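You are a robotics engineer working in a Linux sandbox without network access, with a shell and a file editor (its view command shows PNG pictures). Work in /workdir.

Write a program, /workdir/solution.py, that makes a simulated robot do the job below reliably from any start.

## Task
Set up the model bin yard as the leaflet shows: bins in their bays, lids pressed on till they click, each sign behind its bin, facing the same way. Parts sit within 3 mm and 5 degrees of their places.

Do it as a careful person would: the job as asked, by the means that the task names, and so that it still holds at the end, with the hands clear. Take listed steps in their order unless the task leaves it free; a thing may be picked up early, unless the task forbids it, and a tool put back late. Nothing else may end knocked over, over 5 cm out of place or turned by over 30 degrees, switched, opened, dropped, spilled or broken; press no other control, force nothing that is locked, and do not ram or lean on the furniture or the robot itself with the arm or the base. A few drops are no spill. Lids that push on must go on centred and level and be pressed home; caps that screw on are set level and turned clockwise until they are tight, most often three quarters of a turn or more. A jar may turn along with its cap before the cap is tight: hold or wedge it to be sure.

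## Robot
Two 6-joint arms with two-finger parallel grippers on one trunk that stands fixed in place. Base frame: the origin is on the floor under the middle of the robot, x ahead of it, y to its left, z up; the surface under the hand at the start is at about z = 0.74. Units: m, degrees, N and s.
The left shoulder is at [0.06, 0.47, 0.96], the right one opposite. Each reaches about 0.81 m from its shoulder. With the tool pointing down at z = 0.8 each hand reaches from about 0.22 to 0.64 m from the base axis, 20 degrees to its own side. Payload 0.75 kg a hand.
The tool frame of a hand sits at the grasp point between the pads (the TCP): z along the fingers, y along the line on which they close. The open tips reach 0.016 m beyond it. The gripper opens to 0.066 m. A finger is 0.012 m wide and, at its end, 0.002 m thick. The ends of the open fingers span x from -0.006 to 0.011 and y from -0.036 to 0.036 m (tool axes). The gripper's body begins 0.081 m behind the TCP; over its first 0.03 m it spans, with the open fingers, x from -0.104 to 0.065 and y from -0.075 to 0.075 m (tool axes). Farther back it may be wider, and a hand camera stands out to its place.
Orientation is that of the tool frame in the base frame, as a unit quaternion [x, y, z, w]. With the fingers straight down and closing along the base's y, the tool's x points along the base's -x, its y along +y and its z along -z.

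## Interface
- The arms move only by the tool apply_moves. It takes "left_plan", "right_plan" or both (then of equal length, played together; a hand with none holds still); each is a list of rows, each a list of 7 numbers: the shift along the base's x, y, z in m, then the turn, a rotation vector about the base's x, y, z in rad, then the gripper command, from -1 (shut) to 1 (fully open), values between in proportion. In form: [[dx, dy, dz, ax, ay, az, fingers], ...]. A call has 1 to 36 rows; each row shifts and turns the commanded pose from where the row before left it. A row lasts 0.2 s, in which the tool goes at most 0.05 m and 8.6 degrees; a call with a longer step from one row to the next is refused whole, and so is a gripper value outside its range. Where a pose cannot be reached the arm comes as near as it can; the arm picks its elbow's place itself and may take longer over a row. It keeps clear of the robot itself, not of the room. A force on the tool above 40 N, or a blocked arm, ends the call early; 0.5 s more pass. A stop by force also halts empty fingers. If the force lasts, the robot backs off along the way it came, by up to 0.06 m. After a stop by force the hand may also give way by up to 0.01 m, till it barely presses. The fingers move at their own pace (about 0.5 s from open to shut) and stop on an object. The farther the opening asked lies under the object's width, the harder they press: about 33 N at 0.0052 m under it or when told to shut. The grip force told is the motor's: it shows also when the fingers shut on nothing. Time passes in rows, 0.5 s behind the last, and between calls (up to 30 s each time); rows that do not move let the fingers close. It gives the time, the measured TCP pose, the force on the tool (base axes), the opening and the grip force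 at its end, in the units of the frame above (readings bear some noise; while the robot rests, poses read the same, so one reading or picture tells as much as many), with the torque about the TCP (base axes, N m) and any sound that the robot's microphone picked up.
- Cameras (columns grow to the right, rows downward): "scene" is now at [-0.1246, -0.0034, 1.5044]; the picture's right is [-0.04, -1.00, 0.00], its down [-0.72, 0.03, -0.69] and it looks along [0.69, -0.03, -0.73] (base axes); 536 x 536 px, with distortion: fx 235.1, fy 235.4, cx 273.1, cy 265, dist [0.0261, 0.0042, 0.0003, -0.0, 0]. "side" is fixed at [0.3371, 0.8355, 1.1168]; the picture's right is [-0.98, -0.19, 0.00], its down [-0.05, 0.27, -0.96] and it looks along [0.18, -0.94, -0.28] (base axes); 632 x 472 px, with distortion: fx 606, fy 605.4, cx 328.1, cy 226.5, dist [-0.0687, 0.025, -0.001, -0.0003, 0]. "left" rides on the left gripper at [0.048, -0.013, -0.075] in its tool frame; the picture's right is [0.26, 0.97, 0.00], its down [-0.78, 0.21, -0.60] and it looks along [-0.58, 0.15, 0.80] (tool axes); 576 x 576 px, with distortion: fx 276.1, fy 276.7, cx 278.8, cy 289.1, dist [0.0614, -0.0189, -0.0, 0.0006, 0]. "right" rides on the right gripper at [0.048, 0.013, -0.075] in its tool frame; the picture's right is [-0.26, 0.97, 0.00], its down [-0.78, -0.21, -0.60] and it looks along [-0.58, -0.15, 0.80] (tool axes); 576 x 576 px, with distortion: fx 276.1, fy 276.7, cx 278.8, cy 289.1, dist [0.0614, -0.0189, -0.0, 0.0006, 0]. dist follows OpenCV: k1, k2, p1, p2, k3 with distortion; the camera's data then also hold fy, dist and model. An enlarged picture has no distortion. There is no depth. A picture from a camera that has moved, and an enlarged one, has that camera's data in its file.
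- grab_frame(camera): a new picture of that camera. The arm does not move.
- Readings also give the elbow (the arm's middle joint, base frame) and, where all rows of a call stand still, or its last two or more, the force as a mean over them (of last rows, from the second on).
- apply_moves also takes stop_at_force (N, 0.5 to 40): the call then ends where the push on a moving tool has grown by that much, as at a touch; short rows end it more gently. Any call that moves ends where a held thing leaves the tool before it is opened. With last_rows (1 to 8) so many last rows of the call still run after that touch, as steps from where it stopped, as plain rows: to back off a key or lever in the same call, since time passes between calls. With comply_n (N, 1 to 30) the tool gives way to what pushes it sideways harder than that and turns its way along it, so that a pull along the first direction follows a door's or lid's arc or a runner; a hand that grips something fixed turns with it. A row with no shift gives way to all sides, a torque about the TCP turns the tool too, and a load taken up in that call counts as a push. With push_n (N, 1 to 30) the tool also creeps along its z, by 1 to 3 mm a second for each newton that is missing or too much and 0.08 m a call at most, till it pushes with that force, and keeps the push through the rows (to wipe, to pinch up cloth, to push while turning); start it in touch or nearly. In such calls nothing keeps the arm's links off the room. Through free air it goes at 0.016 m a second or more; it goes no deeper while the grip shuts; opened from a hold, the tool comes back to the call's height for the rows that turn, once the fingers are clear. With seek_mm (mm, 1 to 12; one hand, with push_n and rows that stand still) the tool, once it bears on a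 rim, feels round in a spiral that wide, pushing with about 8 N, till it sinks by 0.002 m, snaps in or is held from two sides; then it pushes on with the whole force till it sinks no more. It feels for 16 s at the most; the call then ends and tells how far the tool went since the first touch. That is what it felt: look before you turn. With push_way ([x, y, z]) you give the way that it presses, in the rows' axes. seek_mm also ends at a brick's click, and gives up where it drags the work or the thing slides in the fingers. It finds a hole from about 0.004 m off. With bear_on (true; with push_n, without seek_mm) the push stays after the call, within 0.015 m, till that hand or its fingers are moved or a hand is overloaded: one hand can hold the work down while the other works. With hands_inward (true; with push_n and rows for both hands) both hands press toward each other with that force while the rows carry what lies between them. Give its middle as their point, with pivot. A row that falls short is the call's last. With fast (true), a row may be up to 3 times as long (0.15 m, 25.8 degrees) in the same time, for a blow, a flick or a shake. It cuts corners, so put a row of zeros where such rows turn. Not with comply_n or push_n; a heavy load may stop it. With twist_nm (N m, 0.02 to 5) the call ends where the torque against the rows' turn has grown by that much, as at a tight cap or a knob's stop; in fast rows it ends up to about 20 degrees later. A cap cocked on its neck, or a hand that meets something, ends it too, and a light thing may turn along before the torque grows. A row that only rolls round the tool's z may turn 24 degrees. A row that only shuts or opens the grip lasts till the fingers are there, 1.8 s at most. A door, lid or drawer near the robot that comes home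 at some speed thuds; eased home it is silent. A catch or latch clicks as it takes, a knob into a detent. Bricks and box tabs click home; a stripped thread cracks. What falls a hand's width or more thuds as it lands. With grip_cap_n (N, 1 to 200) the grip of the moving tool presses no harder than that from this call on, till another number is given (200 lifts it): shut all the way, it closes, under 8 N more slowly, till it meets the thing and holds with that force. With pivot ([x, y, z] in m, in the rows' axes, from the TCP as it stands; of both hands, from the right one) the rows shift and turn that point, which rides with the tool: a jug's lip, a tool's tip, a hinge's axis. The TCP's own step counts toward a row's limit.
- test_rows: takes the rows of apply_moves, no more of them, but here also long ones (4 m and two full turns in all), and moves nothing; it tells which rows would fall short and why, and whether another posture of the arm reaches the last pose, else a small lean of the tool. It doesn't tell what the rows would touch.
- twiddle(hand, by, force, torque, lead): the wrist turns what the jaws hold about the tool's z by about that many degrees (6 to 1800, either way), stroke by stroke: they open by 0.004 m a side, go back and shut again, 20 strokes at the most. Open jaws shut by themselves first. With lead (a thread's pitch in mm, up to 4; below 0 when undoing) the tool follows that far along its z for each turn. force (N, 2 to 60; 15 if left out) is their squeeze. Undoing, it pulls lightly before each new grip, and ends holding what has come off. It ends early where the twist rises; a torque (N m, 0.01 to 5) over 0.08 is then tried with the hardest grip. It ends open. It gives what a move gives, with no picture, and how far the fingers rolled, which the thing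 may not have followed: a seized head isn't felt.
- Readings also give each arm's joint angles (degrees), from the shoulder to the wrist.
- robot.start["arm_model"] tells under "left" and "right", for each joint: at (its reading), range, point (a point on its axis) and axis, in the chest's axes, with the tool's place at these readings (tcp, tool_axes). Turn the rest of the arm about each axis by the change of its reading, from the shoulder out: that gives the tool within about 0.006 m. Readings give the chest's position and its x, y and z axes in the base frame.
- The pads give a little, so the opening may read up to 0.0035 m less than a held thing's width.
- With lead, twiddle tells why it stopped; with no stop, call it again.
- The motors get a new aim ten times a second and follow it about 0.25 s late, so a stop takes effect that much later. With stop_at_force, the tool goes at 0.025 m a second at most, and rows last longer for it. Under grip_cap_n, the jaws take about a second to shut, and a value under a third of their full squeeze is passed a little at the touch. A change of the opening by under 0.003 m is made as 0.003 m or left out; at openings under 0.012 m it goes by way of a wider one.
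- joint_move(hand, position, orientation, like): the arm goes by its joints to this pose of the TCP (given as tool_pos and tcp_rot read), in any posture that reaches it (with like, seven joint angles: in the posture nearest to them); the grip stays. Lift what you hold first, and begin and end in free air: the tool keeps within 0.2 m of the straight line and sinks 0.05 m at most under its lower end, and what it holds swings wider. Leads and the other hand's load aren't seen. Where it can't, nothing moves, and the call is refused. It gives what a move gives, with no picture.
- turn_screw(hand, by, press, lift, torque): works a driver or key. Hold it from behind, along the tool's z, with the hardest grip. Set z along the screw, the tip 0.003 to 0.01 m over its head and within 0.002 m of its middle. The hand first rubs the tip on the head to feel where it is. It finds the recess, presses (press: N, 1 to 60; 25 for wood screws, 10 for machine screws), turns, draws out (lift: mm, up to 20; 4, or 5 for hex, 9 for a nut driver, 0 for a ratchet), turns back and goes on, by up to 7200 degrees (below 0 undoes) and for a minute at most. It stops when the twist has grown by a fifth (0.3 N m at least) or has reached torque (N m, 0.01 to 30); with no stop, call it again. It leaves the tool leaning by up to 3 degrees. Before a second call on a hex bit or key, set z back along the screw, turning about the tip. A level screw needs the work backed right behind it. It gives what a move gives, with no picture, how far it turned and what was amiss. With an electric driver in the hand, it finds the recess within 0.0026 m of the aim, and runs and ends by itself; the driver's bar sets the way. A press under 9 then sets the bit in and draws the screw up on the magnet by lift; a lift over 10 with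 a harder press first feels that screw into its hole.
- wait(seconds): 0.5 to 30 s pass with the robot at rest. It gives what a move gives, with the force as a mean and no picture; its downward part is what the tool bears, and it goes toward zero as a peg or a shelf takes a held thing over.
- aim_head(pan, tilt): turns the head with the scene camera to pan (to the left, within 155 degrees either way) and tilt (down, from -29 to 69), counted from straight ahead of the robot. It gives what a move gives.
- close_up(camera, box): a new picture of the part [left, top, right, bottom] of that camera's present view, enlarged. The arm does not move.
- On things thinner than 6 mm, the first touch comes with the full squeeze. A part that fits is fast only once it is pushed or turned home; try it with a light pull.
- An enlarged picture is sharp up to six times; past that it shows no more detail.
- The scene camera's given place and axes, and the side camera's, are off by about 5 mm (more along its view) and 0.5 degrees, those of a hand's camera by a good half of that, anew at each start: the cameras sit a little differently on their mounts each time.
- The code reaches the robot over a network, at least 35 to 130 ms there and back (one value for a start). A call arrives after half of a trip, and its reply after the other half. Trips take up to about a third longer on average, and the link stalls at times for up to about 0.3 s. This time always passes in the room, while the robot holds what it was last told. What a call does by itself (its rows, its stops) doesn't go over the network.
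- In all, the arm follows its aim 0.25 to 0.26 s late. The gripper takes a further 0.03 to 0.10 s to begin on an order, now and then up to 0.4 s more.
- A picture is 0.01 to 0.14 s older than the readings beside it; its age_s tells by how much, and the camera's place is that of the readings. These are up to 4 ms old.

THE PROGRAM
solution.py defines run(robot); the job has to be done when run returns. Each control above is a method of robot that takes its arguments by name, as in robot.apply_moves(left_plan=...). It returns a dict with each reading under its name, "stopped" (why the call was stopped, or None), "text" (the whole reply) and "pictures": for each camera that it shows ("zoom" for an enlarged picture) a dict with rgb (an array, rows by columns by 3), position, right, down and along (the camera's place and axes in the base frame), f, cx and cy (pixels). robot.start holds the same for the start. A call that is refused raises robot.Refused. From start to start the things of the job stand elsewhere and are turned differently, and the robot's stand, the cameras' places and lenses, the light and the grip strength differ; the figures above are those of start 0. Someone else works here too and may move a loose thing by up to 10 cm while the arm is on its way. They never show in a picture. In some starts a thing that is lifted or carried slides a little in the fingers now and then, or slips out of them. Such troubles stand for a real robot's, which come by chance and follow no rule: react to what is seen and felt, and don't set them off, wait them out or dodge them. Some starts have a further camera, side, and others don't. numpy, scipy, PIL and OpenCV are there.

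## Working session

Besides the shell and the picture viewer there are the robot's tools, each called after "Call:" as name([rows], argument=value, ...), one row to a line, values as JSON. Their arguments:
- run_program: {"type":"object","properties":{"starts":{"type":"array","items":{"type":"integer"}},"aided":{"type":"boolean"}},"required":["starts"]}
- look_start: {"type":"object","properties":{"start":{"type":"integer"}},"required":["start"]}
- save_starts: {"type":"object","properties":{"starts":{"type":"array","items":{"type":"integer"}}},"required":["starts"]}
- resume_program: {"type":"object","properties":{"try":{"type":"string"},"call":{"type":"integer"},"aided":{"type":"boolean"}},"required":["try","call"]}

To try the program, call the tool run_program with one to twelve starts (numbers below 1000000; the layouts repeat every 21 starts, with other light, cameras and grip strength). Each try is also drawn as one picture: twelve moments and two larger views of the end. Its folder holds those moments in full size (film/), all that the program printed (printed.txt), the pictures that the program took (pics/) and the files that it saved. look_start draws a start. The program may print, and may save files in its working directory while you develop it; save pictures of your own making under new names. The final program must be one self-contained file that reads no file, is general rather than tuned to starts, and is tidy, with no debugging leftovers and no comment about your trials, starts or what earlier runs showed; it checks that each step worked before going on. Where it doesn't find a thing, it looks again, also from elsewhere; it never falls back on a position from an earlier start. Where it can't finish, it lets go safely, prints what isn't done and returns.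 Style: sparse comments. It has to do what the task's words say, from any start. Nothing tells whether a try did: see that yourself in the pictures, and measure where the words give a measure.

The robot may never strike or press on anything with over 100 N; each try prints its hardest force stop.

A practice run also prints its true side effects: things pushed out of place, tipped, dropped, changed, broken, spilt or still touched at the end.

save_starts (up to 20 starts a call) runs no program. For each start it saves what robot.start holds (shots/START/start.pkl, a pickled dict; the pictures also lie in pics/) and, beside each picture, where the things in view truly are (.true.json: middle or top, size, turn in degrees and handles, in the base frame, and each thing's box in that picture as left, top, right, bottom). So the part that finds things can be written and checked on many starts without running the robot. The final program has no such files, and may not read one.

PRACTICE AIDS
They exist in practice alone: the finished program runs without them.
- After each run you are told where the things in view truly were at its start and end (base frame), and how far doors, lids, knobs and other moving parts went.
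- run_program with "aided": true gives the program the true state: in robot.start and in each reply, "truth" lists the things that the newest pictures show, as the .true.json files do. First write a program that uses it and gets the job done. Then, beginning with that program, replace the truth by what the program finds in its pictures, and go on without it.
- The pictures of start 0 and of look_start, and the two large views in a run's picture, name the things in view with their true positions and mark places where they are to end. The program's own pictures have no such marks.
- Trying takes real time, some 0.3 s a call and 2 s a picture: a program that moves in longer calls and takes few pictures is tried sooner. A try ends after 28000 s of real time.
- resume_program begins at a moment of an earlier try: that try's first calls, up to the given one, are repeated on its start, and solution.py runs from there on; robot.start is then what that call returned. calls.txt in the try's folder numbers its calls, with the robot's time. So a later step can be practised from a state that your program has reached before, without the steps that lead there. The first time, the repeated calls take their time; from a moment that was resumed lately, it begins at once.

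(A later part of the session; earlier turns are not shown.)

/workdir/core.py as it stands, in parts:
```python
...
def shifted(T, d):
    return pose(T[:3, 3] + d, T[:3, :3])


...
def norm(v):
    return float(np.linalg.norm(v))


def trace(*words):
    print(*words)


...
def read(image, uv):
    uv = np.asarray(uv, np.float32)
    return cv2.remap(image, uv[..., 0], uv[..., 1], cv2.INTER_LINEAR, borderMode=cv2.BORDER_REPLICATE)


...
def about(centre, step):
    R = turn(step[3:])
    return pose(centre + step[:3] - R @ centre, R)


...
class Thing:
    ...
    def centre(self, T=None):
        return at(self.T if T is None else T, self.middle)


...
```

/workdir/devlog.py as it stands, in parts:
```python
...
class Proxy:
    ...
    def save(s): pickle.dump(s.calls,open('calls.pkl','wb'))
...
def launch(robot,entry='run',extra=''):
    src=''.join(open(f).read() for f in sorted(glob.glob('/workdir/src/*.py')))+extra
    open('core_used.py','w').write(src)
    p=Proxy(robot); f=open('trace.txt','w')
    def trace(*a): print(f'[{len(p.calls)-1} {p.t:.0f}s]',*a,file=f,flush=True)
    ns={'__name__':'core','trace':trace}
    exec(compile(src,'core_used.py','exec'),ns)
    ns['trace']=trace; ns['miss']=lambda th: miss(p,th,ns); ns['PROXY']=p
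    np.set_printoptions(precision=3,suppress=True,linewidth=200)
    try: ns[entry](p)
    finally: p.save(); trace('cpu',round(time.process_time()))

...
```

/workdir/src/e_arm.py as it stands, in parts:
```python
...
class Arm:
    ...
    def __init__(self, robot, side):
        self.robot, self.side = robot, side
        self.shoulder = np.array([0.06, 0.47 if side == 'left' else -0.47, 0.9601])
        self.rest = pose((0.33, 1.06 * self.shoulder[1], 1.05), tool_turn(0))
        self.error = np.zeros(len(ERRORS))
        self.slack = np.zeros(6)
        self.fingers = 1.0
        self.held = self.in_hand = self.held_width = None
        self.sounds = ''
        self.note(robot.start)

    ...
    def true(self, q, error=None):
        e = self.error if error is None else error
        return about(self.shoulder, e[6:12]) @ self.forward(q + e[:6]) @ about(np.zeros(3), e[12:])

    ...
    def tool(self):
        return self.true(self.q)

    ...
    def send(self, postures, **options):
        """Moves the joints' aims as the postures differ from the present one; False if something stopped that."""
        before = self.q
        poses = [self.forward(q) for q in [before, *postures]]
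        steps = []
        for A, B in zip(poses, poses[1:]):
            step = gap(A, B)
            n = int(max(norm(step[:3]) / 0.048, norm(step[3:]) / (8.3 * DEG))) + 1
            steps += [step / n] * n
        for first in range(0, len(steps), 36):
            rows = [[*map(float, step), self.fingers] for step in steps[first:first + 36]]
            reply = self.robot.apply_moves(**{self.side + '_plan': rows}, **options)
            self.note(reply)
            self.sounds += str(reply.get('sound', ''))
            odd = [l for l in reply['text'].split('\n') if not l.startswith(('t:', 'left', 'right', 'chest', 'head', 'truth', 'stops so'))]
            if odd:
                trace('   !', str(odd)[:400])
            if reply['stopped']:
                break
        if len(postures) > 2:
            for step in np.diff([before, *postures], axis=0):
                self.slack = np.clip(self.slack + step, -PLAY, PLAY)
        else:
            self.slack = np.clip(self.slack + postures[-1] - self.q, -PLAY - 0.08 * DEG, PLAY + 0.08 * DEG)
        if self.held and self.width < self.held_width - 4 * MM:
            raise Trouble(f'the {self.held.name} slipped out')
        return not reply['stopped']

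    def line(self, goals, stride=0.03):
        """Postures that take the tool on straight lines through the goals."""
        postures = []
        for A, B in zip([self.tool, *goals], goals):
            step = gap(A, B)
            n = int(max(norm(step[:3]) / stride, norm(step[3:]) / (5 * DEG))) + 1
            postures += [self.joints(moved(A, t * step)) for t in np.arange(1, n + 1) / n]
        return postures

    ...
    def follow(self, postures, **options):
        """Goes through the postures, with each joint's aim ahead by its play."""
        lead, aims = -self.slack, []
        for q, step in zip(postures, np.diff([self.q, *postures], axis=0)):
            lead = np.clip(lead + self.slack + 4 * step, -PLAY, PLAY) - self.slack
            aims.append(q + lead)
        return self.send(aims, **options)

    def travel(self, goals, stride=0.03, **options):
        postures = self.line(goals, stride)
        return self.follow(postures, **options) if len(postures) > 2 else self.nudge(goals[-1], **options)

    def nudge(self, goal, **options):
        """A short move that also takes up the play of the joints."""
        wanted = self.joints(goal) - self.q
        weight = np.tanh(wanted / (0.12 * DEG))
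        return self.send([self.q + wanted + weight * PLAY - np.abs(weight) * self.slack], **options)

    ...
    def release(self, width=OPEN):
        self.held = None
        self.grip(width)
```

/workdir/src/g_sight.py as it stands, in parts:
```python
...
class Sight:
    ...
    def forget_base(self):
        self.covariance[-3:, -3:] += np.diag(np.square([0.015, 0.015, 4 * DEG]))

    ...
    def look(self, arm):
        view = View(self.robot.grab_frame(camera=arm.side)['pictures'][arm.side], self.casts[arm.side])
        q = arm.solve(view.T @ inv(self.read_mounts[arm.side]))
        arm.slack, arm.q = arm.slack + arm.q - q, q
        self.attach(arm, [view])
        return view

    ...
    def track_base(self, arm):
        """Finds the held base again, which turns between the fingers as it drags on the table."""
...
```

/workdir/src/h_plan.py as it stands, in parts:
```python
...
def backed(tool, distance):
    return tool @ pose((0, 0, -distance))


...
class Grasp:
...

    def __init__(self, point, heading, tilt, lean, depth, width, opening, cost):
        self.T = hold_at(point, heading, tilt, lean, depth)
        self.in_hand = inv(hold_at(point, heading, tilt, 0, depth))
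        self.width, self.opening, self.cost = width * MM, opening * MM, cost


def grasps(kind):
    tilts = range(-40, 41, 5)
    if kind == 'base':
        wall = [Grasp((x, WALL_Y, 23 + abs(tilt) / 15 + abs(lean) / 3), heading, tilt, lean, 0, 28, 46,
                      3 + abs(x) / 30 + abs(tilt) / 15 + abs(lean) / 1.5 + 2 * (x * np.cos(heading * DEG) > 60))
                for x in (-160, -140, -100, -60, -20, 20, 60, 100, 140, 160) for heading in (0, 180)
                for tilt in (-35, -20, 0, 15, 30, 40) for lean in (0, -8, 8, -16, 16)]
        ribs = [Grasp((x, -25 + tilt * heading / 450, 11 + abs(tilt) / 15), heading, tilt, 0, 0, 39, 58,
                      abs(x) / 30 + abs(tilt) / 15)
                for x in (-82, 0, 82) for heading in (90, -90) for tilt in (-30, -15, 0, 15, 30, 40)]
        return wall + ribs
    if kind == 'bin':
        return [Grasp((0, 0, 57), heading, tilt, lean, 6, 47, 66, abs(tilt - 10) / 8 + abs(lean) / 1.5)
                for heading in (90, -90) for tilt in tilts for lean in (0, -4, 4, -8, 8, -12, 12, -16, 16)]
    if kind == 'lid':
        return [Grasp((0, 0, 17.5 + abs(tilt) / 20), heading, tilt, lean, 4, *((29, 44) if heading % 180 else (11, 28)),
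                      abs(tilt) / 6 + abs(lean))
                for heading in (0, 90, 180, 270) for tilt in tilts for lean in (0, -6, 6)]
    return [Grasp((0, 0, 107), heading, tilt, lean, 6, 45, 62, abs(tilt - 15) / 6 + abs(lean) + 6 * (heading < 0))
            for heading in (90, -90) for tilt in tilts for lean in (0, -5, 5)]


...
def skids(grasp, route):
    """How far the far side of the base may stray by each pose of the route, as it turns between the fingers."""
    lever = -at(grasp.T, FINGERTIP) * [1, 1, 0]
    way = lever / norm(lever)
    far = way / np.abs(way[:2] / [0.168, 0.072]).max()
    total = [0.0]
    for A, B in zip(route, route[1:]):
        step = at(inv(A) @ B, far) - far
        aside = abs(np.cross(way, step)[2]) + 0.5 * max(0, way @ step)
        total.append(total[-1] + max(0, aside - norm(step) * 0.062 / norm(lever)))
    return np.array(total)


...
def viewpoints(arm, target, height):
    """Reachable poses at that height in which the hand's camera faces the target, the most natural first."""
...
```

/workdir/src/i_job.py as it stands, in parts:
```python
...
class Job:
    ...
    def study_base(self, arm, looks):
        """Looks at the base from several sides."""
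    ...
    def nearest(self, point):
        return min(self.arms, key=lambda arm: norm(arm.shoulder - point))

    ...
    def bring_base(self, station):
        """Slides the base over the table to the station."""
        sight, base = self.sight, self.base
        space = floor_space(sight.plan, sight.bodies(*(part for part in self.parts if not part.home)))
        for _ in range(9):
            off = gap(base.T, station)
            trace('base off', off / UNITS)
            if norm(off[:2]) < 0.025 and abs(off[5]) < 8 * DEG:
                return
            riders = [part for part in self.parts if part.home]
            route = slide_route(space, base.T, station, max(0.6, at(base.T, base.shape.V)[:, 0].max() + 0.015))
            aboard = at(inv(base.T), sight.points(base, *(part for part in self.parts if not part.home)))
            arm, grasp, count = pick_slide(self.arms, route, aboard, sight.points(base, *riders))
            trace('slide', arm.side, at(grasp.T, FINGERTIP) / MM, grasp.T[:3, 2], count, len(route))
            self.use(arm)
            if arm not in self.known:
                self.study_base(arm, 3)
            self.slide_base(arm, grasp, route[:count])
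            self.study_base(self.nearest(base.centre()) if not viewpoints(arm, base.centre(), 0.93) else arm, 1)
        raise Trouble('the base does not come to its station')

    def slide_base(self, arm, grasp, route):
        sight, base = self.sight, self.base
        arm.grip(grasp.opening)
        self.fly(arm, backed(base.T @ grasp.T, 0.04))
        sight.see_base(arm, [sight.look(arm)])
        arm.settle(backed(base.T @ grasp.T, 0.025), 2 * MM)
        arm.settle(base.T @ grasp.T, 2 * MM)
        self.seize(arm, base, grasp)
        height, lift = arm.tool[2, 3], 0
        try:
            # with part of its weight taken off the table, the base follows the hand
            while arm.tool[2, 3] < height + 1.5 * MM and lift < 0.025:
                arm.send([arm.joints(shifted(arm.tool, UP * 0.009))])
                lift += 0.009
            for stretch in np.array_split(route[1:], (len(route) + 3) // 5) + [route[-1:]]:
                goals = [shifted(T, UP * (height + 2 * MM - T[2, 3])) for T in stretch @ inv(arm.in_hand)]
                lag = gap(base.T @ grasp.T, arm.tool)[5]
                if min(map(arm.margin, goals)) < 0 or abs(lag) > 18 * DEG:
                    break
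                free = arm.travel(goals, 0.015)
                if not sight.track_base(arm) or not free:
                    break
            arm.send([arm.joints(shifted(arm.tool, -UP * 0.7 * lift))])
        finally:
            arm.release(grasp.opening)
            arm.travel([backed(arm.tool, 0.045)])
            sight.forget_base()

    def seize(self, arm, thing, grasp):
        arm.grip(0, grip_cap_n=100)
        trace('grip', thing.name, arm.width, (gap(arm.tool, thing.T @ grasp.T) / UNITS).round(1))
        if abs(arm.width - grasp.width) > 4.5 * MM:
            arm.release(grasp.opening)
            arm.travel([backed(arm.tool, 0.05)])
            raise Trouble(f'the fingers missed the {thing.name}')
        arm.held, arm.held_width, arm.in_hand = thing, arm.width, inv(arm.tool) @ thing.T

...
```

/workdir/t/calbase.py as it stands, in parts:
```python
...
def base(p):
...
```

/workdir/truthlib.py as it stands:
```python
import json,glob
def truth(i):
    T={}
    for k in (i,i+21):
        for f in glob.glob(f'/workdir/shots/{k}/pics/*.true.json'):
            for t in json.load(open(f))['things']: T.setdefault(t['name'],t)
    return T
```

```bash
cd /workdir && python3 - <<'EOF'
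s=open('src/e_arm.py').read()
s=s.replace("""        self.slack = np.zeros(6)
""","""        self.slack, self.ahead = np.zeros(6), np.zeros(6)
""")
s=s.replace("""        if self.held and self.width <""","""        self.ahead = self.ahead + postures[-1] - self.q
        if reply['stopped']:
            self.slack, self.ahead = np.zeros(6), np.zeros(6)
        if self.held and self.width <""")
s=s.replace('''    def nudge(self''','''    def brace(self):
        """Call while nothing bears on the tool, before the moves made with bear."""
        self.ahead = self.slack.copy()

    def bear(self, goals, stride=0.015):
        """Aims at the goals like a spring, however far something holds the tool back."""
        aim = self.q + self.ahead - self.slack
        return self.follow([q + self.slack - self.ahead for q in self.line(goals, stride, self.true(aim))])

    def nudge(self''')
s=s.replace('''    def line(self, goals, stride=0.03):''','''    def line(self, goals, stride=0.03, start=None):''')
s=s.replace("zip([self.tool, *goals], goals)","zip([self.tool if start is None else start, *goals], goals)")
open('src/e_arm.py','w').write(s)
s=open('src/i_job.py').read()
a=s.index("        height, lift = arm.tool[2, 3], 0"); b=s.index("    def seize")
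s=s[:a]+'''        height = arm.tool[2, 3]
        arm.brace()

        def lifted(T):
            # with part of its weight taken off the table, the base follows the hand
            return shifted(T, UP * (height - T[2, 3] + grasp.lift * norm((T[:3, 3] - arm.shoulder)[:2]) ** 2))

        try:
            arm.bear([lifted(arm.tool)], 0.005)
            for stretch in np.array_split(route[1:], (len(route) + 3) // 5) + [route[-1:]]:
                goals = [lifted(T) for T in stretch @ inv(arm.in_hand)]
                lag = gap(base.T @ grasp.T, arm.tool)[5]
                if min(map(arm.margin, goals)) < -DEG or abs(lag) > 18 * DEG:
                    break
                free = arm.bear(goals)
                if not sight.track_base(arm) or not free:
                    break
            arm.bear([shifted(arm.tool, UP * (height - arm.tool[2, 3]))], 0.005)
        except Trouble as trouble:
            trace(trouble)
        arm.release(grasp.opening)
        arm.travel([backed(arm.tool, 0.045)])
        sight.forget_base()

'''+s[b:]
s=s.replace("""            self.study_base(self.nearest(base.centre()) if not viewpoints(arm, base.centre(), 0.93) else arm, 1)
""","""            self.study_base(arm if viewpoints(arm, base.centre(), 0.93) else self.nearest(base.centre()), 1)
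""")
open('src/i_job.py','w').write(s)
s=open('src/h_plan.py').read()
s=s.replace("width, opening, cost):","width, opening, cost, lift=0.0):").replace("self.width, self.opening, self.cost = width * MM, opening * MM, cost","self.width, self.opening, self.cost, self.lift = width * MM, opening * MM, cost, lift")
s=s.replace("3 + abs(x) / 30 + abs(tilt) / 15 + abs(lean) / 1.5 + 2 * (x * np.cos(heading * DEG) > 60))","abs(x) / 30 + abs(tilt) / 15 + abs(lean) / 2 + 2 * (x * np.cos(heading * DEG) > 60), 0.045)")
s=s.replace("                      abs(x) / 30 + abs(tilt) / 15)\n","                      3 + abs(x) / 30 + abs(tilt) / 15, 0.02)\n")
s=s.replace("""        total.append(total[-1] + max(0, aside - norm(step) * 0.062 / norm(lever)))""","""        twist = abs(gap(A, B)[5]) * max(0, 0.045 - grasp.lift) * 1.5
        total.append(total[-1] + twist + max(0, aside - norm(step) * 0.062 / norm(lever)))""")
open('src/h_plan.py','w').write(s)
s=open('src/g_sight.py').read()
s=s.replace("arm.slack, arm.q = arm.slack + arm.q - q, q","arm.slack, arm.ahead, arm.q = arm.slack + arm.q - q, arm.ahead + arm.q - q, q")
open('src/g_sight.py','w').write(s)
EOF
(./py t/plan.py 20 3 9 4 0 2 5 6 7 11 > /tmp/a.txt & sleep 1; ./py t/plan.py 10 19 1 8 14 17 12 13 15 16 18 > /tmp/b.txt; wait); cat /tmp/a.txt /tmp/b.txt | grep -v ^no | sed 's/\[31 33mm r .160.*//' | cut -c1-230
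```

```text
20 9s [39 24mm l [-82. -17.] h90 t40 l0 n11; r [20. 58.] h180 t30 l-8 n29; ] 
3 7s [45 26mm r [  0. -19.] h90 t30 l0 n38; l [-20.  58.] h-0 t0 l0 n8; ] 
9 8s [37 24mm r [  0. -19.] h90 t30 l0 n30; l [-20.  58.] h-0 t0 l0 n8; ] 
4 8s [35 22mm r [-60.  58.] h-0 t30 l0 n14; l [-20.  58.] h-0 t0 l0 n22; ] 
0 8s [31 33mm l [-20.  58.] h-0 t15 l0 n28; l [20. 58.] h-0 t0 l0 n4; ] 
2 7s [18 33mm l [-20.  58.] h-0 t0 l0 n18; ] 
5 7s [22 21mm l [-20.  58.] h-0 t30 l8 n22; ] 
6 10s [33 33mm r [20. 58.] h180 t30 l0 n30; l [-20.  58.] h-0 t0 l0 n4; ] [31 33mm r [140.  58.] h180 t40 l0 n31; ]
7 8s [41 33mm r [20. 58.] h180 t30 l0 n38; l [-20.  58.] h-0 t0 l0 n4; ] 
11 6s [22 33mm l [-20.  58.] h-0 t15 l0 n22; ] 
10 8s [47 25mm r [ 82. -22.] h90 t15 l0 n3; r [  0. -19.] h90 t30 l0 n38; l [20. 58.] h-0 t0 l0 n8; ] 
19 8s [26 33mm l [-82. -17.] h90 t40 l0 n26; ] 
1 7s [40 33mm r [20. 58.] h-0 t-20 l16 n39; l [-20.  58.] h-0 t0 l0 n2; ] rb 13 h-90 t15 l16, 
8 8s [35 33mm r [-20.  58.] h-0 t0 l16 n21; l [  0. -25.] h90 t0 l0 n15; ] rb 7 h-90 t35 l12, 
14 9s [46 33mm r [-20.  58.] h180 t30 l0 n39; l [-20.  58.] h-0 t0 l0 n8; ] rb 12 h-90 t25 l-12, 
17 8s [26 33mm l [-20.  58.] h-0 t15 l-8 n22; l [-20.  58.] h-0 t0 l0 n5; ] 
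12 7s [32 33mm r [20. 58.] h180 t15 l0 n24; l [-20.  58.] h-0 t0 l0 n9; ] 
13 7s [24 33mm l [-20.  58.] h-0 t15 l16 n23; l [-20.  58.] h-0 t0 l0 n2; ] 
15 8s [32 28mm r [20. 58.] h-0 t-35 l0 n32; ] 
16 7s [23 33mm l [20. 58.] h-0 t-20 l16 n23; ] 
18 7s [26 33mm l [  0. -19.] h90 t30 l0 n26; ] 
```

Call:
run_program(starts=[4], aided=true)

```text
start 4: the program crashed; ended at 135 s after 75 calls; force stops 0; side effects: none; picture: runs/016_start4/film.png
truly, at the start (base frame, m): bin yard base middle [0.558, -0.04, 0.76], turned 57.0 degrees; blue model bin middle [0.638, 0.36, 0.786], turned -75.0 degrees; apple core sign middle [0.69, -0.302, 0.815], turned -90.0 degrees; yellow model bin middle [0.526, 0.342, 0.786], turned -163.0 degrees; cracked cup sign middle [0.63, -0.402, 0.815], turned -90.0 degrees; red model bin middle [0.647, 0.254, 0.786], turned 12.0 degrees; light bulb sign middle [0.63, -0.302, 0.815], turned -90.0 degrees; green model bin middle [0.542, 0.236, 0.786], turned -93.0 degrees; bottle sign middle [0.69, -0.402, 0.815], turned -90.0 degrees; blue bin lid middle [0.486, -0.402, 0.76], turned -90.0 degrees; yellow bin lid middle [0.573, -0.402, 0.76], turned -90.0 degrees; red bin lid middle [0.486, -0.302, 0.76], turned -90.0 degrees; green bin lid middle [0.573, -0.302, 0.76], turned -90.0 degrees; model bin board middle [0.586, 0.298, 0.744], turned -83.0 degrees
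truly, at the end (base frame, m): bin yard base middle [0.344, 0.117, 0.76], turned -99.0 degrees; blue model bin middle [0.638, 0.36, 0.786], turned -75.0 degrees; apple core sign middle [0.69, -0.302, 0.815], turned -90.0 degrees; yellow model bin middle [0.526, 0.342, 0.786], turned -163.0 degrees; cracked cup sign middle [0.63, -0.402, 0.815], turned -90.0 degrees; red model bin middle [0.647, 0.254, 0.786], turned 12.0 degrees; light bulb sign middle [0.63, -0.302, 0.815], turned -90.0 degrees; green model bin middle [0.542, 0.236, 0.786], turned -93.0 degrees; bottle sign middle [0.69, -0.402, 0.815], turned -90.0 degrees; blue bin lid middle [0.486, -0.402, 0.76], turned -90.0 degrees; yellow bin lid middle [0.573, -0.402, 0.76], turned -90.0 degrees; red bin lid middle [0.486, -0.302, 0.76], turned -90.0 degrees; green bin lid middle [0.573, -0.302, 0.76], turned -90.0 degrees; model bin board middle [0.586, 0.298, 0.744], turned -83.0 degrees; lid and sign board middle [0.585, -0.352, 0.755], turned -90.0 degrees
Traceback (most recent call last):
  File "solution.py", line 4, in run
    devlog.launch(robot)
    ~~~~~~~~~~~~~^^^^^^^
  File "/workdir/devlog.py", line 55, in launch
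    try: ns[entry](p)
         ~~~~~~~~~^^^
  File "core_used.py", line 1450, in run
    Job(robot).work()
    ~~~~~~~~~~~~~~~^^
  File "core_used.py", line 1438, in work
    self.bring_base(STATIONS[arm.side])
    ~~~~~~~~~~~~~~~^^^^^^^^^^^^^^^^^^^^
  File "core_used.py", line 1322, in bring_base
    self.study_base(arm if viewpoints(arm, base.centre(), 0.93) else self.nearest(base.centre()), 1)
    ~~~~~~~~~~~~~~~^^^^^^^^^^^^^^^^^^^^^^^^^^^^^^^^^^^^^^^^^^^^^^^^^^^^^^^^^^^^^^^^^^^^^^^^^^^^^^^^^
  File "core_used.py", line 1289, in study_base
    raise Trouble('the base is not where it was')
core.Trouble: the base is not where it was
```

```bash
cd /workdir && python3 - <<'EOF'
s=open('devlog.py').read()
s=s.replace("    finally: p.save()","""    except Exception:
        import traceback; trace('CRASH',traceback.format_exc()[-900:]); print('CRASH, see trace')
    finally: p.save()""")
open('devlog.py','w').write(s)
EOF
grep -v survey runs/016_start4/trace.txt | tail -n +9 | grep -v -- '  ->' | cut -c1-200
```

```text
[12 21s] base off [-241.541  190.674    0.      -0.      -0.    -147.074]
[12 21s] slide right [-20.  58.  25.] [ 0.5    0.    -0.866] 12 36
[15 40s]   base right 0.97 417 [ 0.2 -0.5  0.7 -0.  -0.  -0.1]
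[20 44s] grip base 0.0276 [ 0.2 -0.1 -1.6 -0.1  0.  -0.1]
[23 47s]   track 0.87 0 err[ 8.7 -1.5  0. ] yaw -0.3 tilt 0.0/0 0.028 [ 12.6  11.9 -14.6] [ 0.   2.  -1.2  1.9 -0.2  1.5]
[25 49s]   track 0.84 24 err[ 8.6 -1.6 -2. ] yaw 0.3 tilt 0.0/1 0.0283 [ -8.4 -12.2  -6.9] [-0.3  1.  -4.2  2.8  0.5  0. ]
[30 55s]   base right 0.98 552 [ 0.8 -0.6 -0.2 -0.  -0.1  0.1]
[30 55s] base off [-159.571  170.973    0.      -0.      -0.    -114.348]
[30 55s] slide left [-20.  58.  24.] [ 0.259  0.    -0.966] 30 30
[33 68s]   base left 0.96 626 [-6.3  2.9 -3.1  2.9 -1.1 -0.5]
[35 72s]   base left 0.97 490 [ 0.5 -1.2  0.3  0.   0.2 -0.2]
[37 78s]   base left 0.96 714 [ 0.2 -0.2  0.2 -0.  -0.1 -0. ]
[40 82s]   base left 0.96 350 [ 0.2  0.7  0.2  0.   0.  -0.1]
[49 89s] grip base 0.0276 [ 0.9  0.4  2.  -0.1 -0.1  0.1]
[52 92s]   track 0.99 0 err[7.7 0.5 0. ] yaw 0.2 tilt 0.0/0 0.028 [ 10.1 -13.6 -11.9] [ 2.3  1.3  0.5  0.2 -1.8  1.9]
[54 95s]   track 0.99 0 err[7.2 0.1 0. ] yaw 0.0 tilt 0.0/0 0.0301 [  7.1  -8.3 -12.1] [ 9.4  2.  -1.3  1.  -4.3  7. ]
[56 97s]   track 0.98 0 err[ 6.8  0.9 -5. ] yaw 0.4 tilt 0.0/2 0.0304 [-8.7 10.1 -7.4] [ -0.2   2.6 -12.1   2.5  -5.8  -1.8]
[58 100s]   track 0.67 24 err[ 7.2 -0.1 -7. ] yaw 0.6 tilt 0.0/7 0.0304 [ 18.2 -12.3 -17. ] [ 2.9  1.5 -3.7  4.5 -6.6 -0.7]
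[60 103s]   track 0 24 err[  5.4  -9.  -12. ] yaw 4.9 tilt 0.0/11 0.0304 [ 23.2 -16.9 -20.7] [  0.    0.  -11.8   6.1  -7.7  -0. ]
[65 111s]   base left 0.13 79 [ 3.3 -1.8  0.1  0.   0.  -1.5]
[67 115s]   base left 0.14 99 [27.1 20.9  0.1 -0.   0.  -9.3]
[69 122s]   base left 0.15 107 [ 1.7  1.  -0.4 -0.1  0.  -5.8]
[71 126s]   base left 0.23 108 [21.2 19.8 -1.3  0.1  0.  -7.5]
[73 130s]   base left 0.12 52 [ 4.5 -0.2  0.9  0.   0.  -0.5]
[75 135s]   base left 0.25 123 [ 8.8  6.   0.1  0.  -0.  -7.5]
[75 135s] cpu 29
```

```bash
cd /workdir && python3 - <<'EOF'
s=open('src/i_job.py').read()
a=s.index("        height = arm.tool[2, 3]\n"); b=s.index("        except Trouble as trouble:\n            trace(trouble)")
s=s[:a]+'''        tip, lift = at(grasp.T, FINGERTIP), grasp.lift
        arm.brace()

        def hold(T, lag, lift):
            # with part of its weight taken off the table, the base follows the hand
            tool = T @ about(tip, np.r_[0, 0, 0, UP * lag]) @ grasp.T
            return shifted(tool, UP * lift * norm((tool[:3, 3] - arm.shoulder)[:2]) ** 2)

        try:
            arm.bear([hold(base.T, 0, lift)], 0.005)
            for stretch in np.array_split(route[1:], (len(route) + 3) // 5) + [route[-1:]]:
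                off = gap(base.T @ grasp.T, arm.tool)
                lift -= 4 * max(0, off[2] - 3 * MM)
                goals = [hold(T, off[5], lift) for T in stretch]
                if min(map(arm.margin, goals)) < -DEG or abs(off[5]) > 18 * DEG:
                    break
                free = arm.bear(goals)
                if not sight.track_base(arm) or not free:
                    break
            arm.bear([hold(base.T, gap(base.T @ grasp.T, arm.tool)[5] / 2, 0)], 0.005)
'''+s[b:]
open('src/i_job.py','w').write(s)
EOF
```

```text
(no output)
```

Call:
run_program(starts=[4], aided=true)

```text
start 4: the program ran to its end; ended at 602 s after 422 calls; force stops 0; side effects: none; picture: runs/017_start4/film.png
truly, at the start (base frame, m): bin yard base middle [0.558, -0.04, 0.76], turned 57.0 degrees; blue model bin middle [0.638, 0.36, 0.786], turned -75.0 degrees; apple core sign middle [0.69, -0.302, 0.815], turned -90.0 degrees; yellow model bin middle [0.526, 0.342, 0.786], turned -163.0 degrees; cracked cup sign middle [0.63, -0.402, 0.815], turned -90.0 degrees; red model bin middle [0.647, 0.254, 0.786], turned 12.0 degrees; light bulb sign middle [0.63, -0.302, 0.815], turned -90.0 degrees; green model bin middle [0.542, 0.236, 0.786], turned -93.0 degrees; bottle sign middle [0.69, -0.402, 0.815], turned -90.0 degrees; blue bin lid middle [0.486, -0.402, 0.76], turned -90.0 degrees; yellow bin lid middle [0.573, -0.402, 0.76], turned -90.0 degrees; red bin lid middle [0.486, -0.302, 0.76], turned -90.0 degrees; green bin lid middle [0.573, -0.302, 0.76], turned -90.0 degrees; model bin board middle [0.586, 0.298, 0.744], turned -83.0 degrees
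truly, at the end (base frame, m): bin yard base middle [0.321, -0.142, 0.76], turned -91.0 degrees; blue model bin middle [0.309, -0.018, 0.787], turned -91.0 degrees; apple core sign middle [0.381, -0.02, 0.825], turned -91.0 degrees; yellow model bin middle [0.308, -0.1, 0.787], turned -91.0 degrees; cracked cup sign middle [0.379, -0.102, 0.825], turned -91.0 degrees; red model bin middle [0.305, -0.182, 0.787], turned -91.0 degrees; light bulb sign middle [0.378, -0.184, 0.825], turned -91.0 degrees; green model bin middle [0.304, -0.264, 0.787], turned -91.0 degrees; bottle sign middle [0.376, -0.266, 0.825], turned -91.0 degrees; blue bin lid middle [0.305, -0.018, 0.833], turned -92.0 degrees; yellow bin lid middle [0.304, -0.1, 0.834], turned 86.0 degrees; red bin lid middle [0.301, -0.182, 0.834], turned -92.0 degrees; green bin lid middle [0.3, -0.264, 0.834], turned 88.0 degrees; green two-by-four brick middle [0.451, 0.7, 0.752], turned 91.0 degrees; blue two-by-two brick middle [0.511, 0.683, 0.752], turned -92.0 degrees; lid and sign board middle [0.585, -0.352, 0.755], turned -90.0 degrees
```

```bash
cd /workdir && grep -v survey runs/017_start4/trace.txt | tail -n +9 | cut -c1-200 | head -120
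```

```text
[12 21s] base off [-241.356  189.913    0.      -0.      -0.    -147.159]
[12 21s] slide right [-20.  58.  25.] [ 0.5    0.    -0.866] 12 36
[15 41s]   base right 0.96 418 [ 0.4 -0.6  0.6 -0.  -0.  -0.1]
[15 41s]     -> err[ 8.7 -0.6  0. ] yaw -0.0 tilt 0.0/0 [ 0.1  0.1 -0.  -0.8 -2.3 -3.4]
[23 48s] grip base 0.0276 [ 0.5  0.6  1.8  0.4 -0.4  0.1]
[26 51s]   track 0.86 0 err[ 8.7 -0.7  0. ] yaw 0.1 tilt 0.0/0 0.028 [14.6 14.1 -7.7] [-0.6  1.5 -2.   2.   0.4  1.5]
[28 53s]   track 0.84 24 err[ 8.1 -0.7 -4. ] yaw -0.1 tilt 0.0/1 0.028 [ -9.4 -14.9  -6.3] [-2.3 -0.9 -6.   0.6  2.2 -1. ]
[30 55s]   track 0.91 0 err[ 8.4 -0.7 -4. ] yaw -0.1 tilt 0.0/1 0.028 [ -9.4 -17.8  -7.8] [-1.5 -0.4 -1.5  0.2  1.6 -0.7]
[32 56s]   track 0.89 0 err[ 8.2 -1.1 -3. ] yaw -0.1 tilt 0.0/1 0.028 [  5.8  14.6 -14. ] [ 0.1  0.   0.8 -0.3  0.1  0. ]
[37 61s]   base right 0.95 602 [ 0.4 -1.3 -0.3 -0.1 -0.1  0.3]
[37 61s]     -> err[ 9.1 -0.4  0. ] yaw 0.2 tilt 0.0/0 [ 0.1  0.  -0.  -0.8 -2.3 -3.4]
[37 61s] base off [-155.079  164.373    0.      -0.      -0.     -98.243]
[37 61s] slide left [-20.  58.  23.] [ 0.  0. -1.] 27 27
[40 73s]   base left 0.96 744 [-6.   2.4 -3.   2.9 -1.  -0.6]
[40 73s]     -> err[7.6 0.6 0. ] yaw 0.4 tilt 0.0/0 [ 1.1 -0.2 -0.1 -2.5 -0.9  0.8]
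[42 77s]   base left 0.96 433 [ 0.  -1.2  0.5  0.1  0.1 -0.1]
[42 77s]     -> err[8.1 0.2 0. ] yaw 0.3 tilt 0.0/0 [ 1.2 -0.1 -0.3 -2.5 -1.1  0.9]
[44 84s]   base left 0.98 639 [ 0.8 -0.2  0.2 -0.  -0.1 -0. ]
[44 84s]     -> err[ 8.5 -0.2  0. ] yaw 0.3 tilt 0.0/0 [ 1.2 -0.  -0.4 -2.6 -1.   0.9]
[47 87s]   base left 0.99 506 [-0.   0.4  0.1 -0.  -0.  -0. ]
[47 87s]     -> err[ 8.3 -0.1  0. ] yaw 0.3 tilt 0.0/0 [ 1.2 -0.  -0.4 -2.5 -1.   0.9]
[50 91s] grip base 0.0276 [ 1.1 -0.1 -1.3 -0.1 -0.1  0.2]
[53 93s]   track 0.99 0 err[ 7.9 -0.1  0. ] yaw -0.2 tilt 0.0/0 0.0283 [ 11.8 -12.7 -10.6] [ 2.7  1.1  0.6 -0.1 -1.5  1.9]
[55 96s]   track 0.99 0 err[7.8 0.8 0. ] yaw -0.1 tilt 0.0/0 0.0294 [-12.8  12.8  -8. ] [ 5.6  0.1 -2.   1.  -1.7  4.5]
[57 98s]   track 0.99 0 err[7.5 0.2 0. ] yaw 0.6 tilt 0.0/0 0.0297 [ 13.1 -13.3  -8.1] [ 0.8  0.7 -2.8  2.1 -0.8  0.4]
[59 100s]   track 0.99 0 err[7.  0.6 0. ] yaw 0.5 tilt 0.0/0 0.0308 [ 14.9 -11.6 -13.3] [ 2.8 -1.7 -2.4  2.  -0.7  2.8]
[61 102s]   track 0.99 0 err[ 7.2 -0.2  0. ] yaw 0.6 tilt 0.0/0 0.0311 [ 11.  -10.9 -12.5] [ 0.3  0.7 -2.   1.9 -0.5  0.1]
[63 103s]   track 0.98 0 err[ 7.4 -1.  -1. ] yaw 0.3 tilt 0.0/0 0.0308 [ 10.7  -8.6 -16.1] [-0.2  0.5 -0.9 -0.1  0.  -0.5]
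[65 104s]   track 0.98 0 err[ 7.7 -0.7  0. ] yaw 0.1 tilt 0.0/0 0.0308 [ 10.9  -8.1 -11.2] [-0.3  0.3  0.6  0.2  0.3 -0.3]
[70 110s]   base left 0.93 599 [ 0.1  0.   0.4  0.   0.  -0.1]
[70 110s]     -> err[ 7.5 -0.4  0. ] yaw -0.0 tilt 0.0/0 [ 1.2 -0.1 -0.3 -2.5 -1.   0.9]
[70 110s] base off [-0.459  3.408  0.     0.     0.    -2.971]
[72 112s]   base left 0.94 618 [-0.2 -0.2  0.1  0.   0.   0. ]
[72 112s]     -> err[ 7.3 -0.5  0. ] yaw -0.0 tilt 0.0/0 [ 1.2 -0.1 -0.3 -2.5 -1.   0.9]
[74 116s]   base left 0.88 519 [ 0.1  0.   0.1 -0.  -0.   0. ]
[74 116s]     -> err[ 7.4 -0.5  0. ] yaw -0.0 tilt 0.0/0 [ 1.2 -0.1 -0.3 -2.5 -1.   0.9]
[76 123s]   base left 1.0 716 [ 0.1 -0.6  0.3  0.   0.   0. ]
[76 123s]     -> err[ 7.3 -0.7  0. ] yaw 0.0 tilt 0.0/0 [ 1.2 -0.2 -0.3 -2.6 -1.   0.8]
[78 128s]   base left 0.97 680 [ 0.1  0.4 -0.1 -0.   0.  -0.1]
[78 128s]     -> err[ 7.2 -0.5  0. ] yaw 0.0 tilt 0.0/0 [ 1.2 -0.2 -0.2 -2.6 -1.1  0.8]
[78 128s] TAKE blue bin 24.0 [ 0.     0.174 -0.985]
[81 134s]    blue bin [0.78] 121 0.77 [-1.2  1.2 -0.1  0.2  0.2 -0.3]
[81 134s]     -> err[ 5.1  2.7 -0.4] yaw 0.7 tilt 0.3/0
[85 139s] grip blue bin 0.0462 [ 1.3 -0.6  1.3 -0.1 -0.2  0.2]
[87 140s]    blue bin [0.51] 113 0.79 [-0.2 -0.2  0.4 -0.9 -0.8 -0.4]
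[87 140s]     -> err[6.2 2.1 0.5] yaw 0.2 tilt 0.6/1
[89 146s]   base left 0.89 298 [-0.2  0.2  0.1  0.   0.1  0.1]
[89 146s]     -> err[ 7.1 -0.4  0. ] yaw 0.1 tilt 0.0/0 [ 1.2 -0.2 -0.2 -2.6 -1.   0.8]
[89 146s]    blue bin [0.58] 127 0.79 [-0.1  0.1  0.   0.5  0.1  0.3]
[89 146s]     -> err[ 6.4 -0.2 -0.1] yaw 0.3 tilt 1.6/1
[92 148s]   base left 0.94 331 [-0.3  0.   0.2 -0.  -0.  -0. ]
[92 148s]     -> err[ 7.1 -0.5  0. ] yaw 0.1 tilt 0.0/0 [ 1.2 -0.2 -0.3 -2.6 -1.   0.8]
[92 148s]    blue bin [0.64] 141 0.79 [-0.   0.  -0.   0.2  0.1  0.1]
[92 148s]     -> err[ 6.1 -0.2 -0.1] yaw 0.4 tilt 0.5/1
[92 148s] above [  1.4  -1.5 -10.7  -0.3  -0.4  -0.3]
[95 150s]   base left 0.93 340 [-0.2  0.3 -0.1 -0.  -0.   0. ]
[95 150s]     -> err[ 7.  -0.4  0. ] yaw 0.1 tilt 0.0/0 [ 1.2 -0.2 -0.3 -2.6 -1.   0.8]
[95 150s]    blue bin [0.56] 123 0.78 [-0.2 -0.1  0.1 -0.2  0.1 -0.1]
[95 150s]     -> err[ 6.2 -0.5 -0.3] yaw 0.6 tilt 0.4/0
[95 150s] above [  1.    1.4 -13.7   0.3  -0.2   0.5]
[97 151s]   base left 0.93 329 [ 0.1 -0.1  0.  -0.  -0.   0. ]
[97 151s]     -> err[ 7.1 -0.4  0. ] yaw 0.1 tilt 0.0/0 [ 1.2 -0.2 -0.3 -2.6 -1.   0.8]
[97 151s]    blue bin [0.64] 139 0.79 [ 0.1  0.  -0.1  0.3 -0.1  0.1]
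[97 151s]     -> err[ 6.8 -0.8 -0.5] yaw 0.2 tilt 0.2/0
[97 151s] above [  0.4  -0.8 -12.5  -0.2  -0.1  -0.1]
[98 152s] rim [ 0.4 -0.8 -5.4 -0.1  0.  -0.4] [ 1.3 -1.9  2.5]
[99 153s] down [-0.7 -0.2  1.5  0.   0.1 -0. ] [-1.6  0.4 13.2]
[100 153s]   base left 0.92 335 [ 0.3  0.2  0.2 -0.  -0.  -0. ]
[100 153s]     -> err[ 7.2 -0.3  0. ] yaw 0.1 tilt 0.0/0 [ 1.2 -0.2 -0.3 -2.6 -1.   0.8]
[100 153s]    blue bin [0.61] 120 0.79 [-0.1  0.   0.  -0.1  0.1 -0.1]
[100 153s]     -> err[ 7.  -0.1 -0.4] yaw 0.1 tilt 0.1/0
[100 153s] seen [-0.6 -0.1  1.6 -0.   0.1  0. ]
[103 155s]   base left 0.94 423 [-0.1 -0.6  0.1 -0.  -0.   0. ]
[103 155s]     -> err[ 7.1 -0.7  0. ] yaw 0.1 tilt 0.0/0 [ 1.1 -0.2 -0.3 -2.5 -1.   0.7]
[103 155s]    blue bin [0.94] 135 0.77 [-0.3 -0.4  0.   0.3  0.2 -0. ]
[103 155s]     -> err[ 5.6 -0.7 -0.4] yaw 0.1 tilt 0.3/0
[103 155s] placed blue bin [-0.3 -0.1  1.4 -0.3 -0.1  0. ]
[103 155s] TAKE yellow bin 24.0 [ 0.     0.174 -0.985]
[106 163s]    yellow bin [0.93] 150 0.76 [-1.6 -0.2 -0.1 -0.2 -0.3  0. ]
[106 163s]     -> err[ 5.4  0.4 -0.6] yaw 0.7 tilt 0.4/0
[110 168s] grip yellow bin 0.0465 [ 0.3 -0.5 -0.1 -0.5 -0.1 -0.2]
[112 169s]    yellow bin [0.65] 143 0.74 [-0.1  0.5  0.8 -0.1 -0.1 -0. ]
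[112 169s]     -> err[ 5.7  1.  -0.8] yaw 0.5 tilt 0.2/0
[114 176s]   base left 0.94 419 [-0.2  0.1  0.3  0.   0.1  0. ]
[114 176s]     -> err[ 7.  -0.5  0. ] yaw 0.1 tilt 0.0/0 [ 1.2 -0.2 -0.3 -2.6 -1.   0.7]
[114 176s]    yellow bin [0.58] 125 0.75 [-0.2  0.  -0.  -0.1  0.2  0. ]
[114 176s]     -> err[ 6.7 -0.7  0.3] yaw 0.3 tilt 4.0/4
[116 178s]   base left 0.97 467 [ 0.3  0.3  0.  -0.  -0.  -0. ]
[116 178s]     -> err[ 7.1 -0.4  0. ] yaw 0.1 tilt 0.0/0 [ 1.1 -0.2 -0.3 -2.5 -1.   0.7]
[116 178s]    yellow bin [0.63] 137 0.76 [ 0.2  0.1 -0.1  0.2 -0.2  0.1]
[116 178s]     -> err[ 6.7 -0.5 -0.1] yaw 0.9 tilt 0.5/0
[116 178s] above [ -0.    0.1 -12.9  -0.5   0.2   0.2]
[117 179s] rim [-0.1  1.3 -7.1  0.3  0.1  0.2] [0.3 0.  8.7]
[118 180s] down [-3.2 -0.3  0.7  0.3  0.4 -0.1] [ 0.6 -1.7 11.7]
[119 180s]   base left 0.93 436 [ 0.2 -0.1 -0.   0.   0.   0. ]
[119 180s]     -> err[ 7.2 -0.5  0. ] yaw 0.1 tilt 0.0/0 [ 1.1 -0.2 -0.3 -2.5 -1.   0.7]
[119 180s]    yellow bin [0.65] 127 0.8 [-0.8  0.1  0.6 -0.2  3.8  0.3]
[119 180s]     -> err[ 6.5 -0.7 -0.5] yaw 0.4 tilt 3.4/4
[119 180s] seen [ 0.6 -0.3  0.1  0.4 -3.4 -0.3]
[122 182s]   base left 0.95 574 [-0.4 -0.1 -0.1  0.  -0.  -0. ]
[122 182s]     -> err[ 7.  -0.5  0. ] yaw 0.1 tilt 0.0/0 [ 1.1 -0.2 -0.3 -2.5 -1.   0.7]
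[122 182s]    yellow bin [0.89] 129 0.74 [-3.1  0.2 -1.1  0.7 -3.5 -0.2]
[122 182s]     -> err[ 5.9 -0.5 -0.3] yaw 0.2 tilt 0.3/0
[122 182s] placed yellow bin [ 0.5 -1.1  1.3 -0.3  0.1 -0.1]
[122 182s] TAKE green bin 24.0 [ 0.     0.174 -0.985]
[125 187s]    green bin [0.75] 121 0.64 [-1.6  0.7 -0.5  0.3  0.4 -0.3]
[125 187s]     -> err[ 6.5  1.6 -0.8] yaw 0.7 tilt 0.3/0
[130 193s] grip green bin 0.0462 [ 1.4 -0.7  1.5 -0.3 -0.7 -0. ]
[132 194s]    green bin [0.56] 124 0.64 [ 1.2  0.2  0.8 -0.1 -1.1 -0.4]
[132 194s]     -> err[ 7.3  1.8 -0.5] yaw 0.2 tilt 0.4/1
[134 199s]   base left 0.88 415 [-0.   0.2  0.2 -0.   0.  -0. ]
[134 199s]     -> err[ 6.9 -0.4  0. ] yaw 0.1 tilt 0.0/0 [ 1.1 -0.2 -0.3 -2.5 -1.   0.7]
[134 199s]    green bin [0.59] 130 0.67 [-0.9 -0.4  0.3 -0.9  0.8  0.2]
[134 199s]     -> err[ 8.2  0.3 -0.4] yaw 0.3 tilt 1.1/1
[136 201s]   base left 0.95 423 [-0.1 -0.3 -0.1 -0.  -0.  -0. ]
[136 201s]     -> err[ 6.9 -0.6  0. ] yaw 0.1 tilt 0.0/0 [ 1.1 -0.2 -0.3 -2.5 -1.   0.7]
[136 201s]    green bin [0.65] 142 0.67 [ 0.1  0.1 -0.1  0.2 -0.1  0.2]
[136 201s]     -> err[ 7.5 -0.  -0.5] yaw 0.2 tilt 0.0/0
[136 201s] above [ -0.3  -0.3 -12.6  -0.    0.   -0.1]
[137 202s] rim [-0.   0.5 -5.1 -0.  -0.1 -0. ] [ 0.3 -1.9  3.2]
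```

```bash
cd /workdir && grep -E 'TAKE|placed|seen|sought|down|rim|!|slide|track|base off|cpu' runs/017_start4/trace.txt | tail -n +29 | cut -c1-260
```

```text
[138 203s] down [-0.5  0.1  1.3  0.1  0.2  0.2] [ 1.1 -3.4  9.5]
[139 203s] seen [-0.1  0.2  1.5  0.2  0.1  0.3]
[142 205s] placed green bin [ 0.3 -1.   2.1 -0.3 -0.3  0.1]
[142 205s] TAKE red bin 18.34297925345726 [ 0.063 -0.423 -0.904]
[160 230s] rim [-0.9 -0.9 -4.8  0.1  0.1  0.3] [ 1.1 -0.5  2.4]
[161 231s] down [-0.7 -0.7  0.8  0.3  0.1 -0.1] [ 1.8 -0.3  9.1]
[162 231s] seen [ 0.7  0.4  1.   0.2 -0.1 -0.2]
[165 233s] placed red bin [ 1.1  0.8  1.4  0.4 -0.5 -0.3]
[165 233s] base off [  -0.181 -296.215    0.       0.       0.      -3.088]
[165 233s] slide right [140.     58.     25.667] [-0.643  0.    -0.766] 12 32
[175 255s]   track 0.89 0 err[ 6.5 -0.3  0. ] yaw -0.2 tilt 0.0/0 0.0276 [  6.9  13.3 -15.9] [ 0.6 -0.2 -0.7  0.5 -0.6 -0.2]
[177 256s]   track 0.79 24 err[ 6.6 -0.1 -2. ] yaw 0.8 tilt 0.0/1 0.028 [  6.4  11.1 -15.7] [ 0.4 -0.1 -5.1 -0.4 -0.3 -0.1]
[179 258s]   track 0.77 24 err[ 6.  -0.7 -2. ] yaw 0.2 tilt 0.0/1 0.0276 [  7.8  10.  -16.6] [ 0.3 -0.  -1.1 -0.1 -0.1 -0.1]
[181 260s]   track 0.74 24 err[ 6.3 -0.3 -3. ] yaw 0.2 tilt 0.0/1 0.028 [ 2.1  5.6 -4.8] [-0.2 -0.5 -1.6 -0.6  0.   0.1]
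[186 269s] base off [  -1.781 -201.643    0.       0.       0.      -0.328]
[186 269s] slide right [160.  58.  25.] [-0.5    0.    -0.866] 21 21
[197 285s]   track 0.8 24 err[ 6.7  0.2 -1. ] yaw -0.0 tilt 0.0/0 0.028 [  7.9   9.7 -14.8] [ 2.4  0.3 -2.8  0.2 -1.2 -0.6]
[199 288s]   track 0.83 24 err[ 6.2 -0.6 -2. ] yaw -0.0 tilt 0.0/1 0.028 [  7.5   9.6 -13.5] [ 1.8  0.4 -4.  -0.4 -0.5 -0.5]
[201 290s]   track 0.84 24 err[ 6.1  0.2 -2. ] yaw 0.0 tilt 0.0/1 0.028 [  7.4   7.1 -15.3] [-0.2 -0.1 -0.8 -0.4  0.1  0. ]
[203 293s]   track 0.82 24 err[ 6.8  0.3 -1. ] yaw 0.0 tilt 0.0/0 0.028 [  6.4   6.4 -14.1] [ 0.4  0.  -0.1 -0.3  0.  -0.2]
[205 294s]   track 0.86 6 err[ 6.7 -0.  -1. ] yaw 0.0 tilt 0.0/0 0.028 [-0.4  5.  -7.8] [-0.1 -0.1 -0.6 -0.1 -0.   0. ]
[210 303s] base off [-2.473 -7.328  0.     0.     0.     0.878]
[218 320s] TAKE blue lid 22.61998337758302 [ 0.  0. -1.]
[240 348s] rim [ 0.6  1.  -2.9  0.1 -0.2  0.1] [-4.7 -7.9  1.1]
[241 349s] down [-1.1 -0.7 -0.7 -0.4  0.1  0.1] [1.9 1.8 8.1]
[242 349s] seen [-2.4 -0.8 -2.8  0.6  1.6 -0.1]
[243 352s]    ! ['the right tool went since the first touch: [0.0008, -0.0009, -0.0012]', 'heard: snap', 'stopped in row 3 (right hand): it sank and bears again, or is held from two sides; the commanded pose is now the measured one']
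[243 352s] sought [-2.5  1.4 -1.2  0.5  1.7 -0.1] [-4.2 -7.3 -2.3]
[244 352s] seen [-3.6  0.6 -1.6  0.   2.1  0.9]
[247 355s] placed blue lid [  -0.1    0.     0.1   -1.3    0.2 -179.9]
[247 355s] TAKE red lid 22.55208810407987 [ 0.  0. -1.]
[268 381s] rim [ 0.   1.4 -2.6 -0.   0.2  0.3] [0.6 0.9 3.7]
[269 382s] down [-0.4  1.4 -0.2 -0.   0.2  0.3] [-4.8 -8.9 14.5]
[270 382s] seen [ 0.2 -1.3 -0.5 -0.2  0.2  0.3]
[271 399s]    ! ['the right tool went since the first touch: [-0.0007, 0.0001, 0.0]']
[271 399s] sought [ 0.2  1.1 -0.4 -0.3  0.7  0.1] [ 0.  -6.  10.9]
[272 399s] seen [ 0.6 -1.6 -0.6 -0.4  0.6 -0. ]
[275 401s] placed red lid [   0.9   -0.7   -1.1    0.5   -0.2 -179.1]
[275 401s] TAKE green lid 18.799308255360785 [-0.    -0.259 -0.966]
[293 428s] rim [-0.2 -0.3 -3.2  0.1  0.1  0.3] [1.3 0.2 3.3]
[294 429s] down [-0.8 -0.8 -0.3 -0.2  0.2  0.1] [ 0.6 -0.9 15.8]
[295 429s] seen [-0.2 -0.9 -0.5 -0.3  0.3 -0. ]
[296 446s]    ! ['the right tool went since the first touch: [-0.0007, 0.0003, 0.0001]']
[296 446s] sought [ 0.4 -1.7 -0.5 -0.5  0.3  1.3] [-2.6 -4.1 11.3]
[297 446s] seen [ 0.3 -1.4 -0.7 -0.4  0.4  1.4]
[299 448s]    ! ['heard: snap']
[300 448s] placed green lid [ 0.3 -1.3 -0.7 -1.3 -0.2  1.4]
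[300 448s] TAKE yellow lid 16.246129749947755 [-0.    -0.423 -0.906]
[320 474s] rim [-1.9  0.4 -3.8 -0.2  0.4 -0.1] [0.5 1.6 2.3]
[321 475s] down [-1.5  1.1  0.1 -0.3 -0.1  0.4] [ 4.5  1.7 11.2]
[322 475s] seen [-1.  -1.5 -0.2 -0.7 -0.1  0.6]
[323 492s]    ! ['the right tool went since the first touch: [-0.0004, -0.0001, 0.0]']
[323 492s] sought [-0.8  1.1  0.2 -0.4 -0.4  1.4] [-4.6 -7.   9.1]
[324 492s] seen [-0.3 -1.4 -0.3 -0.5 -0.6  1.4]
[327 495s] placed yellow lid [-0.5 -1.3 -0.7  0.2  0.   2.8]
[327 495s] TAKE yellow sign 24.0 [ 0.     0.259 -0.966]
[342 518s] rim [ -0.2   0.  -16.1  -0.1  -0.   -0.3] [1.1 0.9 3.2]
[343 519s] down [-3.4 -0.6  0.1 -0.3  0.6 -0.5] [-2.2 -1.5 11.9]
[344 519s] seen [-0.1 -0.2 -0.3  0.1 -0.9 -0.4]
[347 521s] placed yellow sign [ 0.1 -0.2  0.1 -0.1  0.  -0.1]
[347 521s] TAKE red sign 24.0 [ 0.     0.259 -0.966]
[366 542s] rim [ -0.3   0.5 -19.1  -0.2   0.4   0. ] [-0.4  1.   3. ]
[367 543s] down [-2.4 -0.1 -0.3 -0.1  0.4 -0.5] [ 1.3  0.2 11.4]
[368 543s] seen [-1.1  0.2 -0.6  0.2  0.  -0.5]
[371 545s] placed red sign [-0.8 -0.1  0.2  0.2  0.5 -0.2]
[371 545s] TAKE green sign 22.333333333333336 [ 0.     0.423 -0.906]
[391 567s] rim [ -0.1   0.2 -17.9  -0.1   0.1  -0.1] [0.9 1.4 4.1]
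[392 568s] down [-2.  -0.  -0.2  0.   0.2 -0.5] [-0.6 -0.5 11.9]
[393 568s] seen [-0.4 -0.3 -0.6  0.1 -0.2 -0.6]
[396 571s] placed green sign [-1.   0.2 -0.1  0.2  0.7 -0.3]
[396 571s] TAKE blue sign 21.5 [ 0.     0.5   -0.866]
[416 594s] rim [  0.2   0.3 -18.6  -0.1   0.   -0.1] [0.5 0.5 2.8]
[417 594s] down [-1.1 -0.3 -0.2 -0.1  0.3 -0.4] [-0.4  1.5  8.3]
[418 594s] seen [-2.4  0.  -0.4  0.2  1.2 -0.6]
[421 597s] placed blue sign [-2.2  0.3  0.2  0.2  1.1 -0.2]
[422 602s] cpu 93
```

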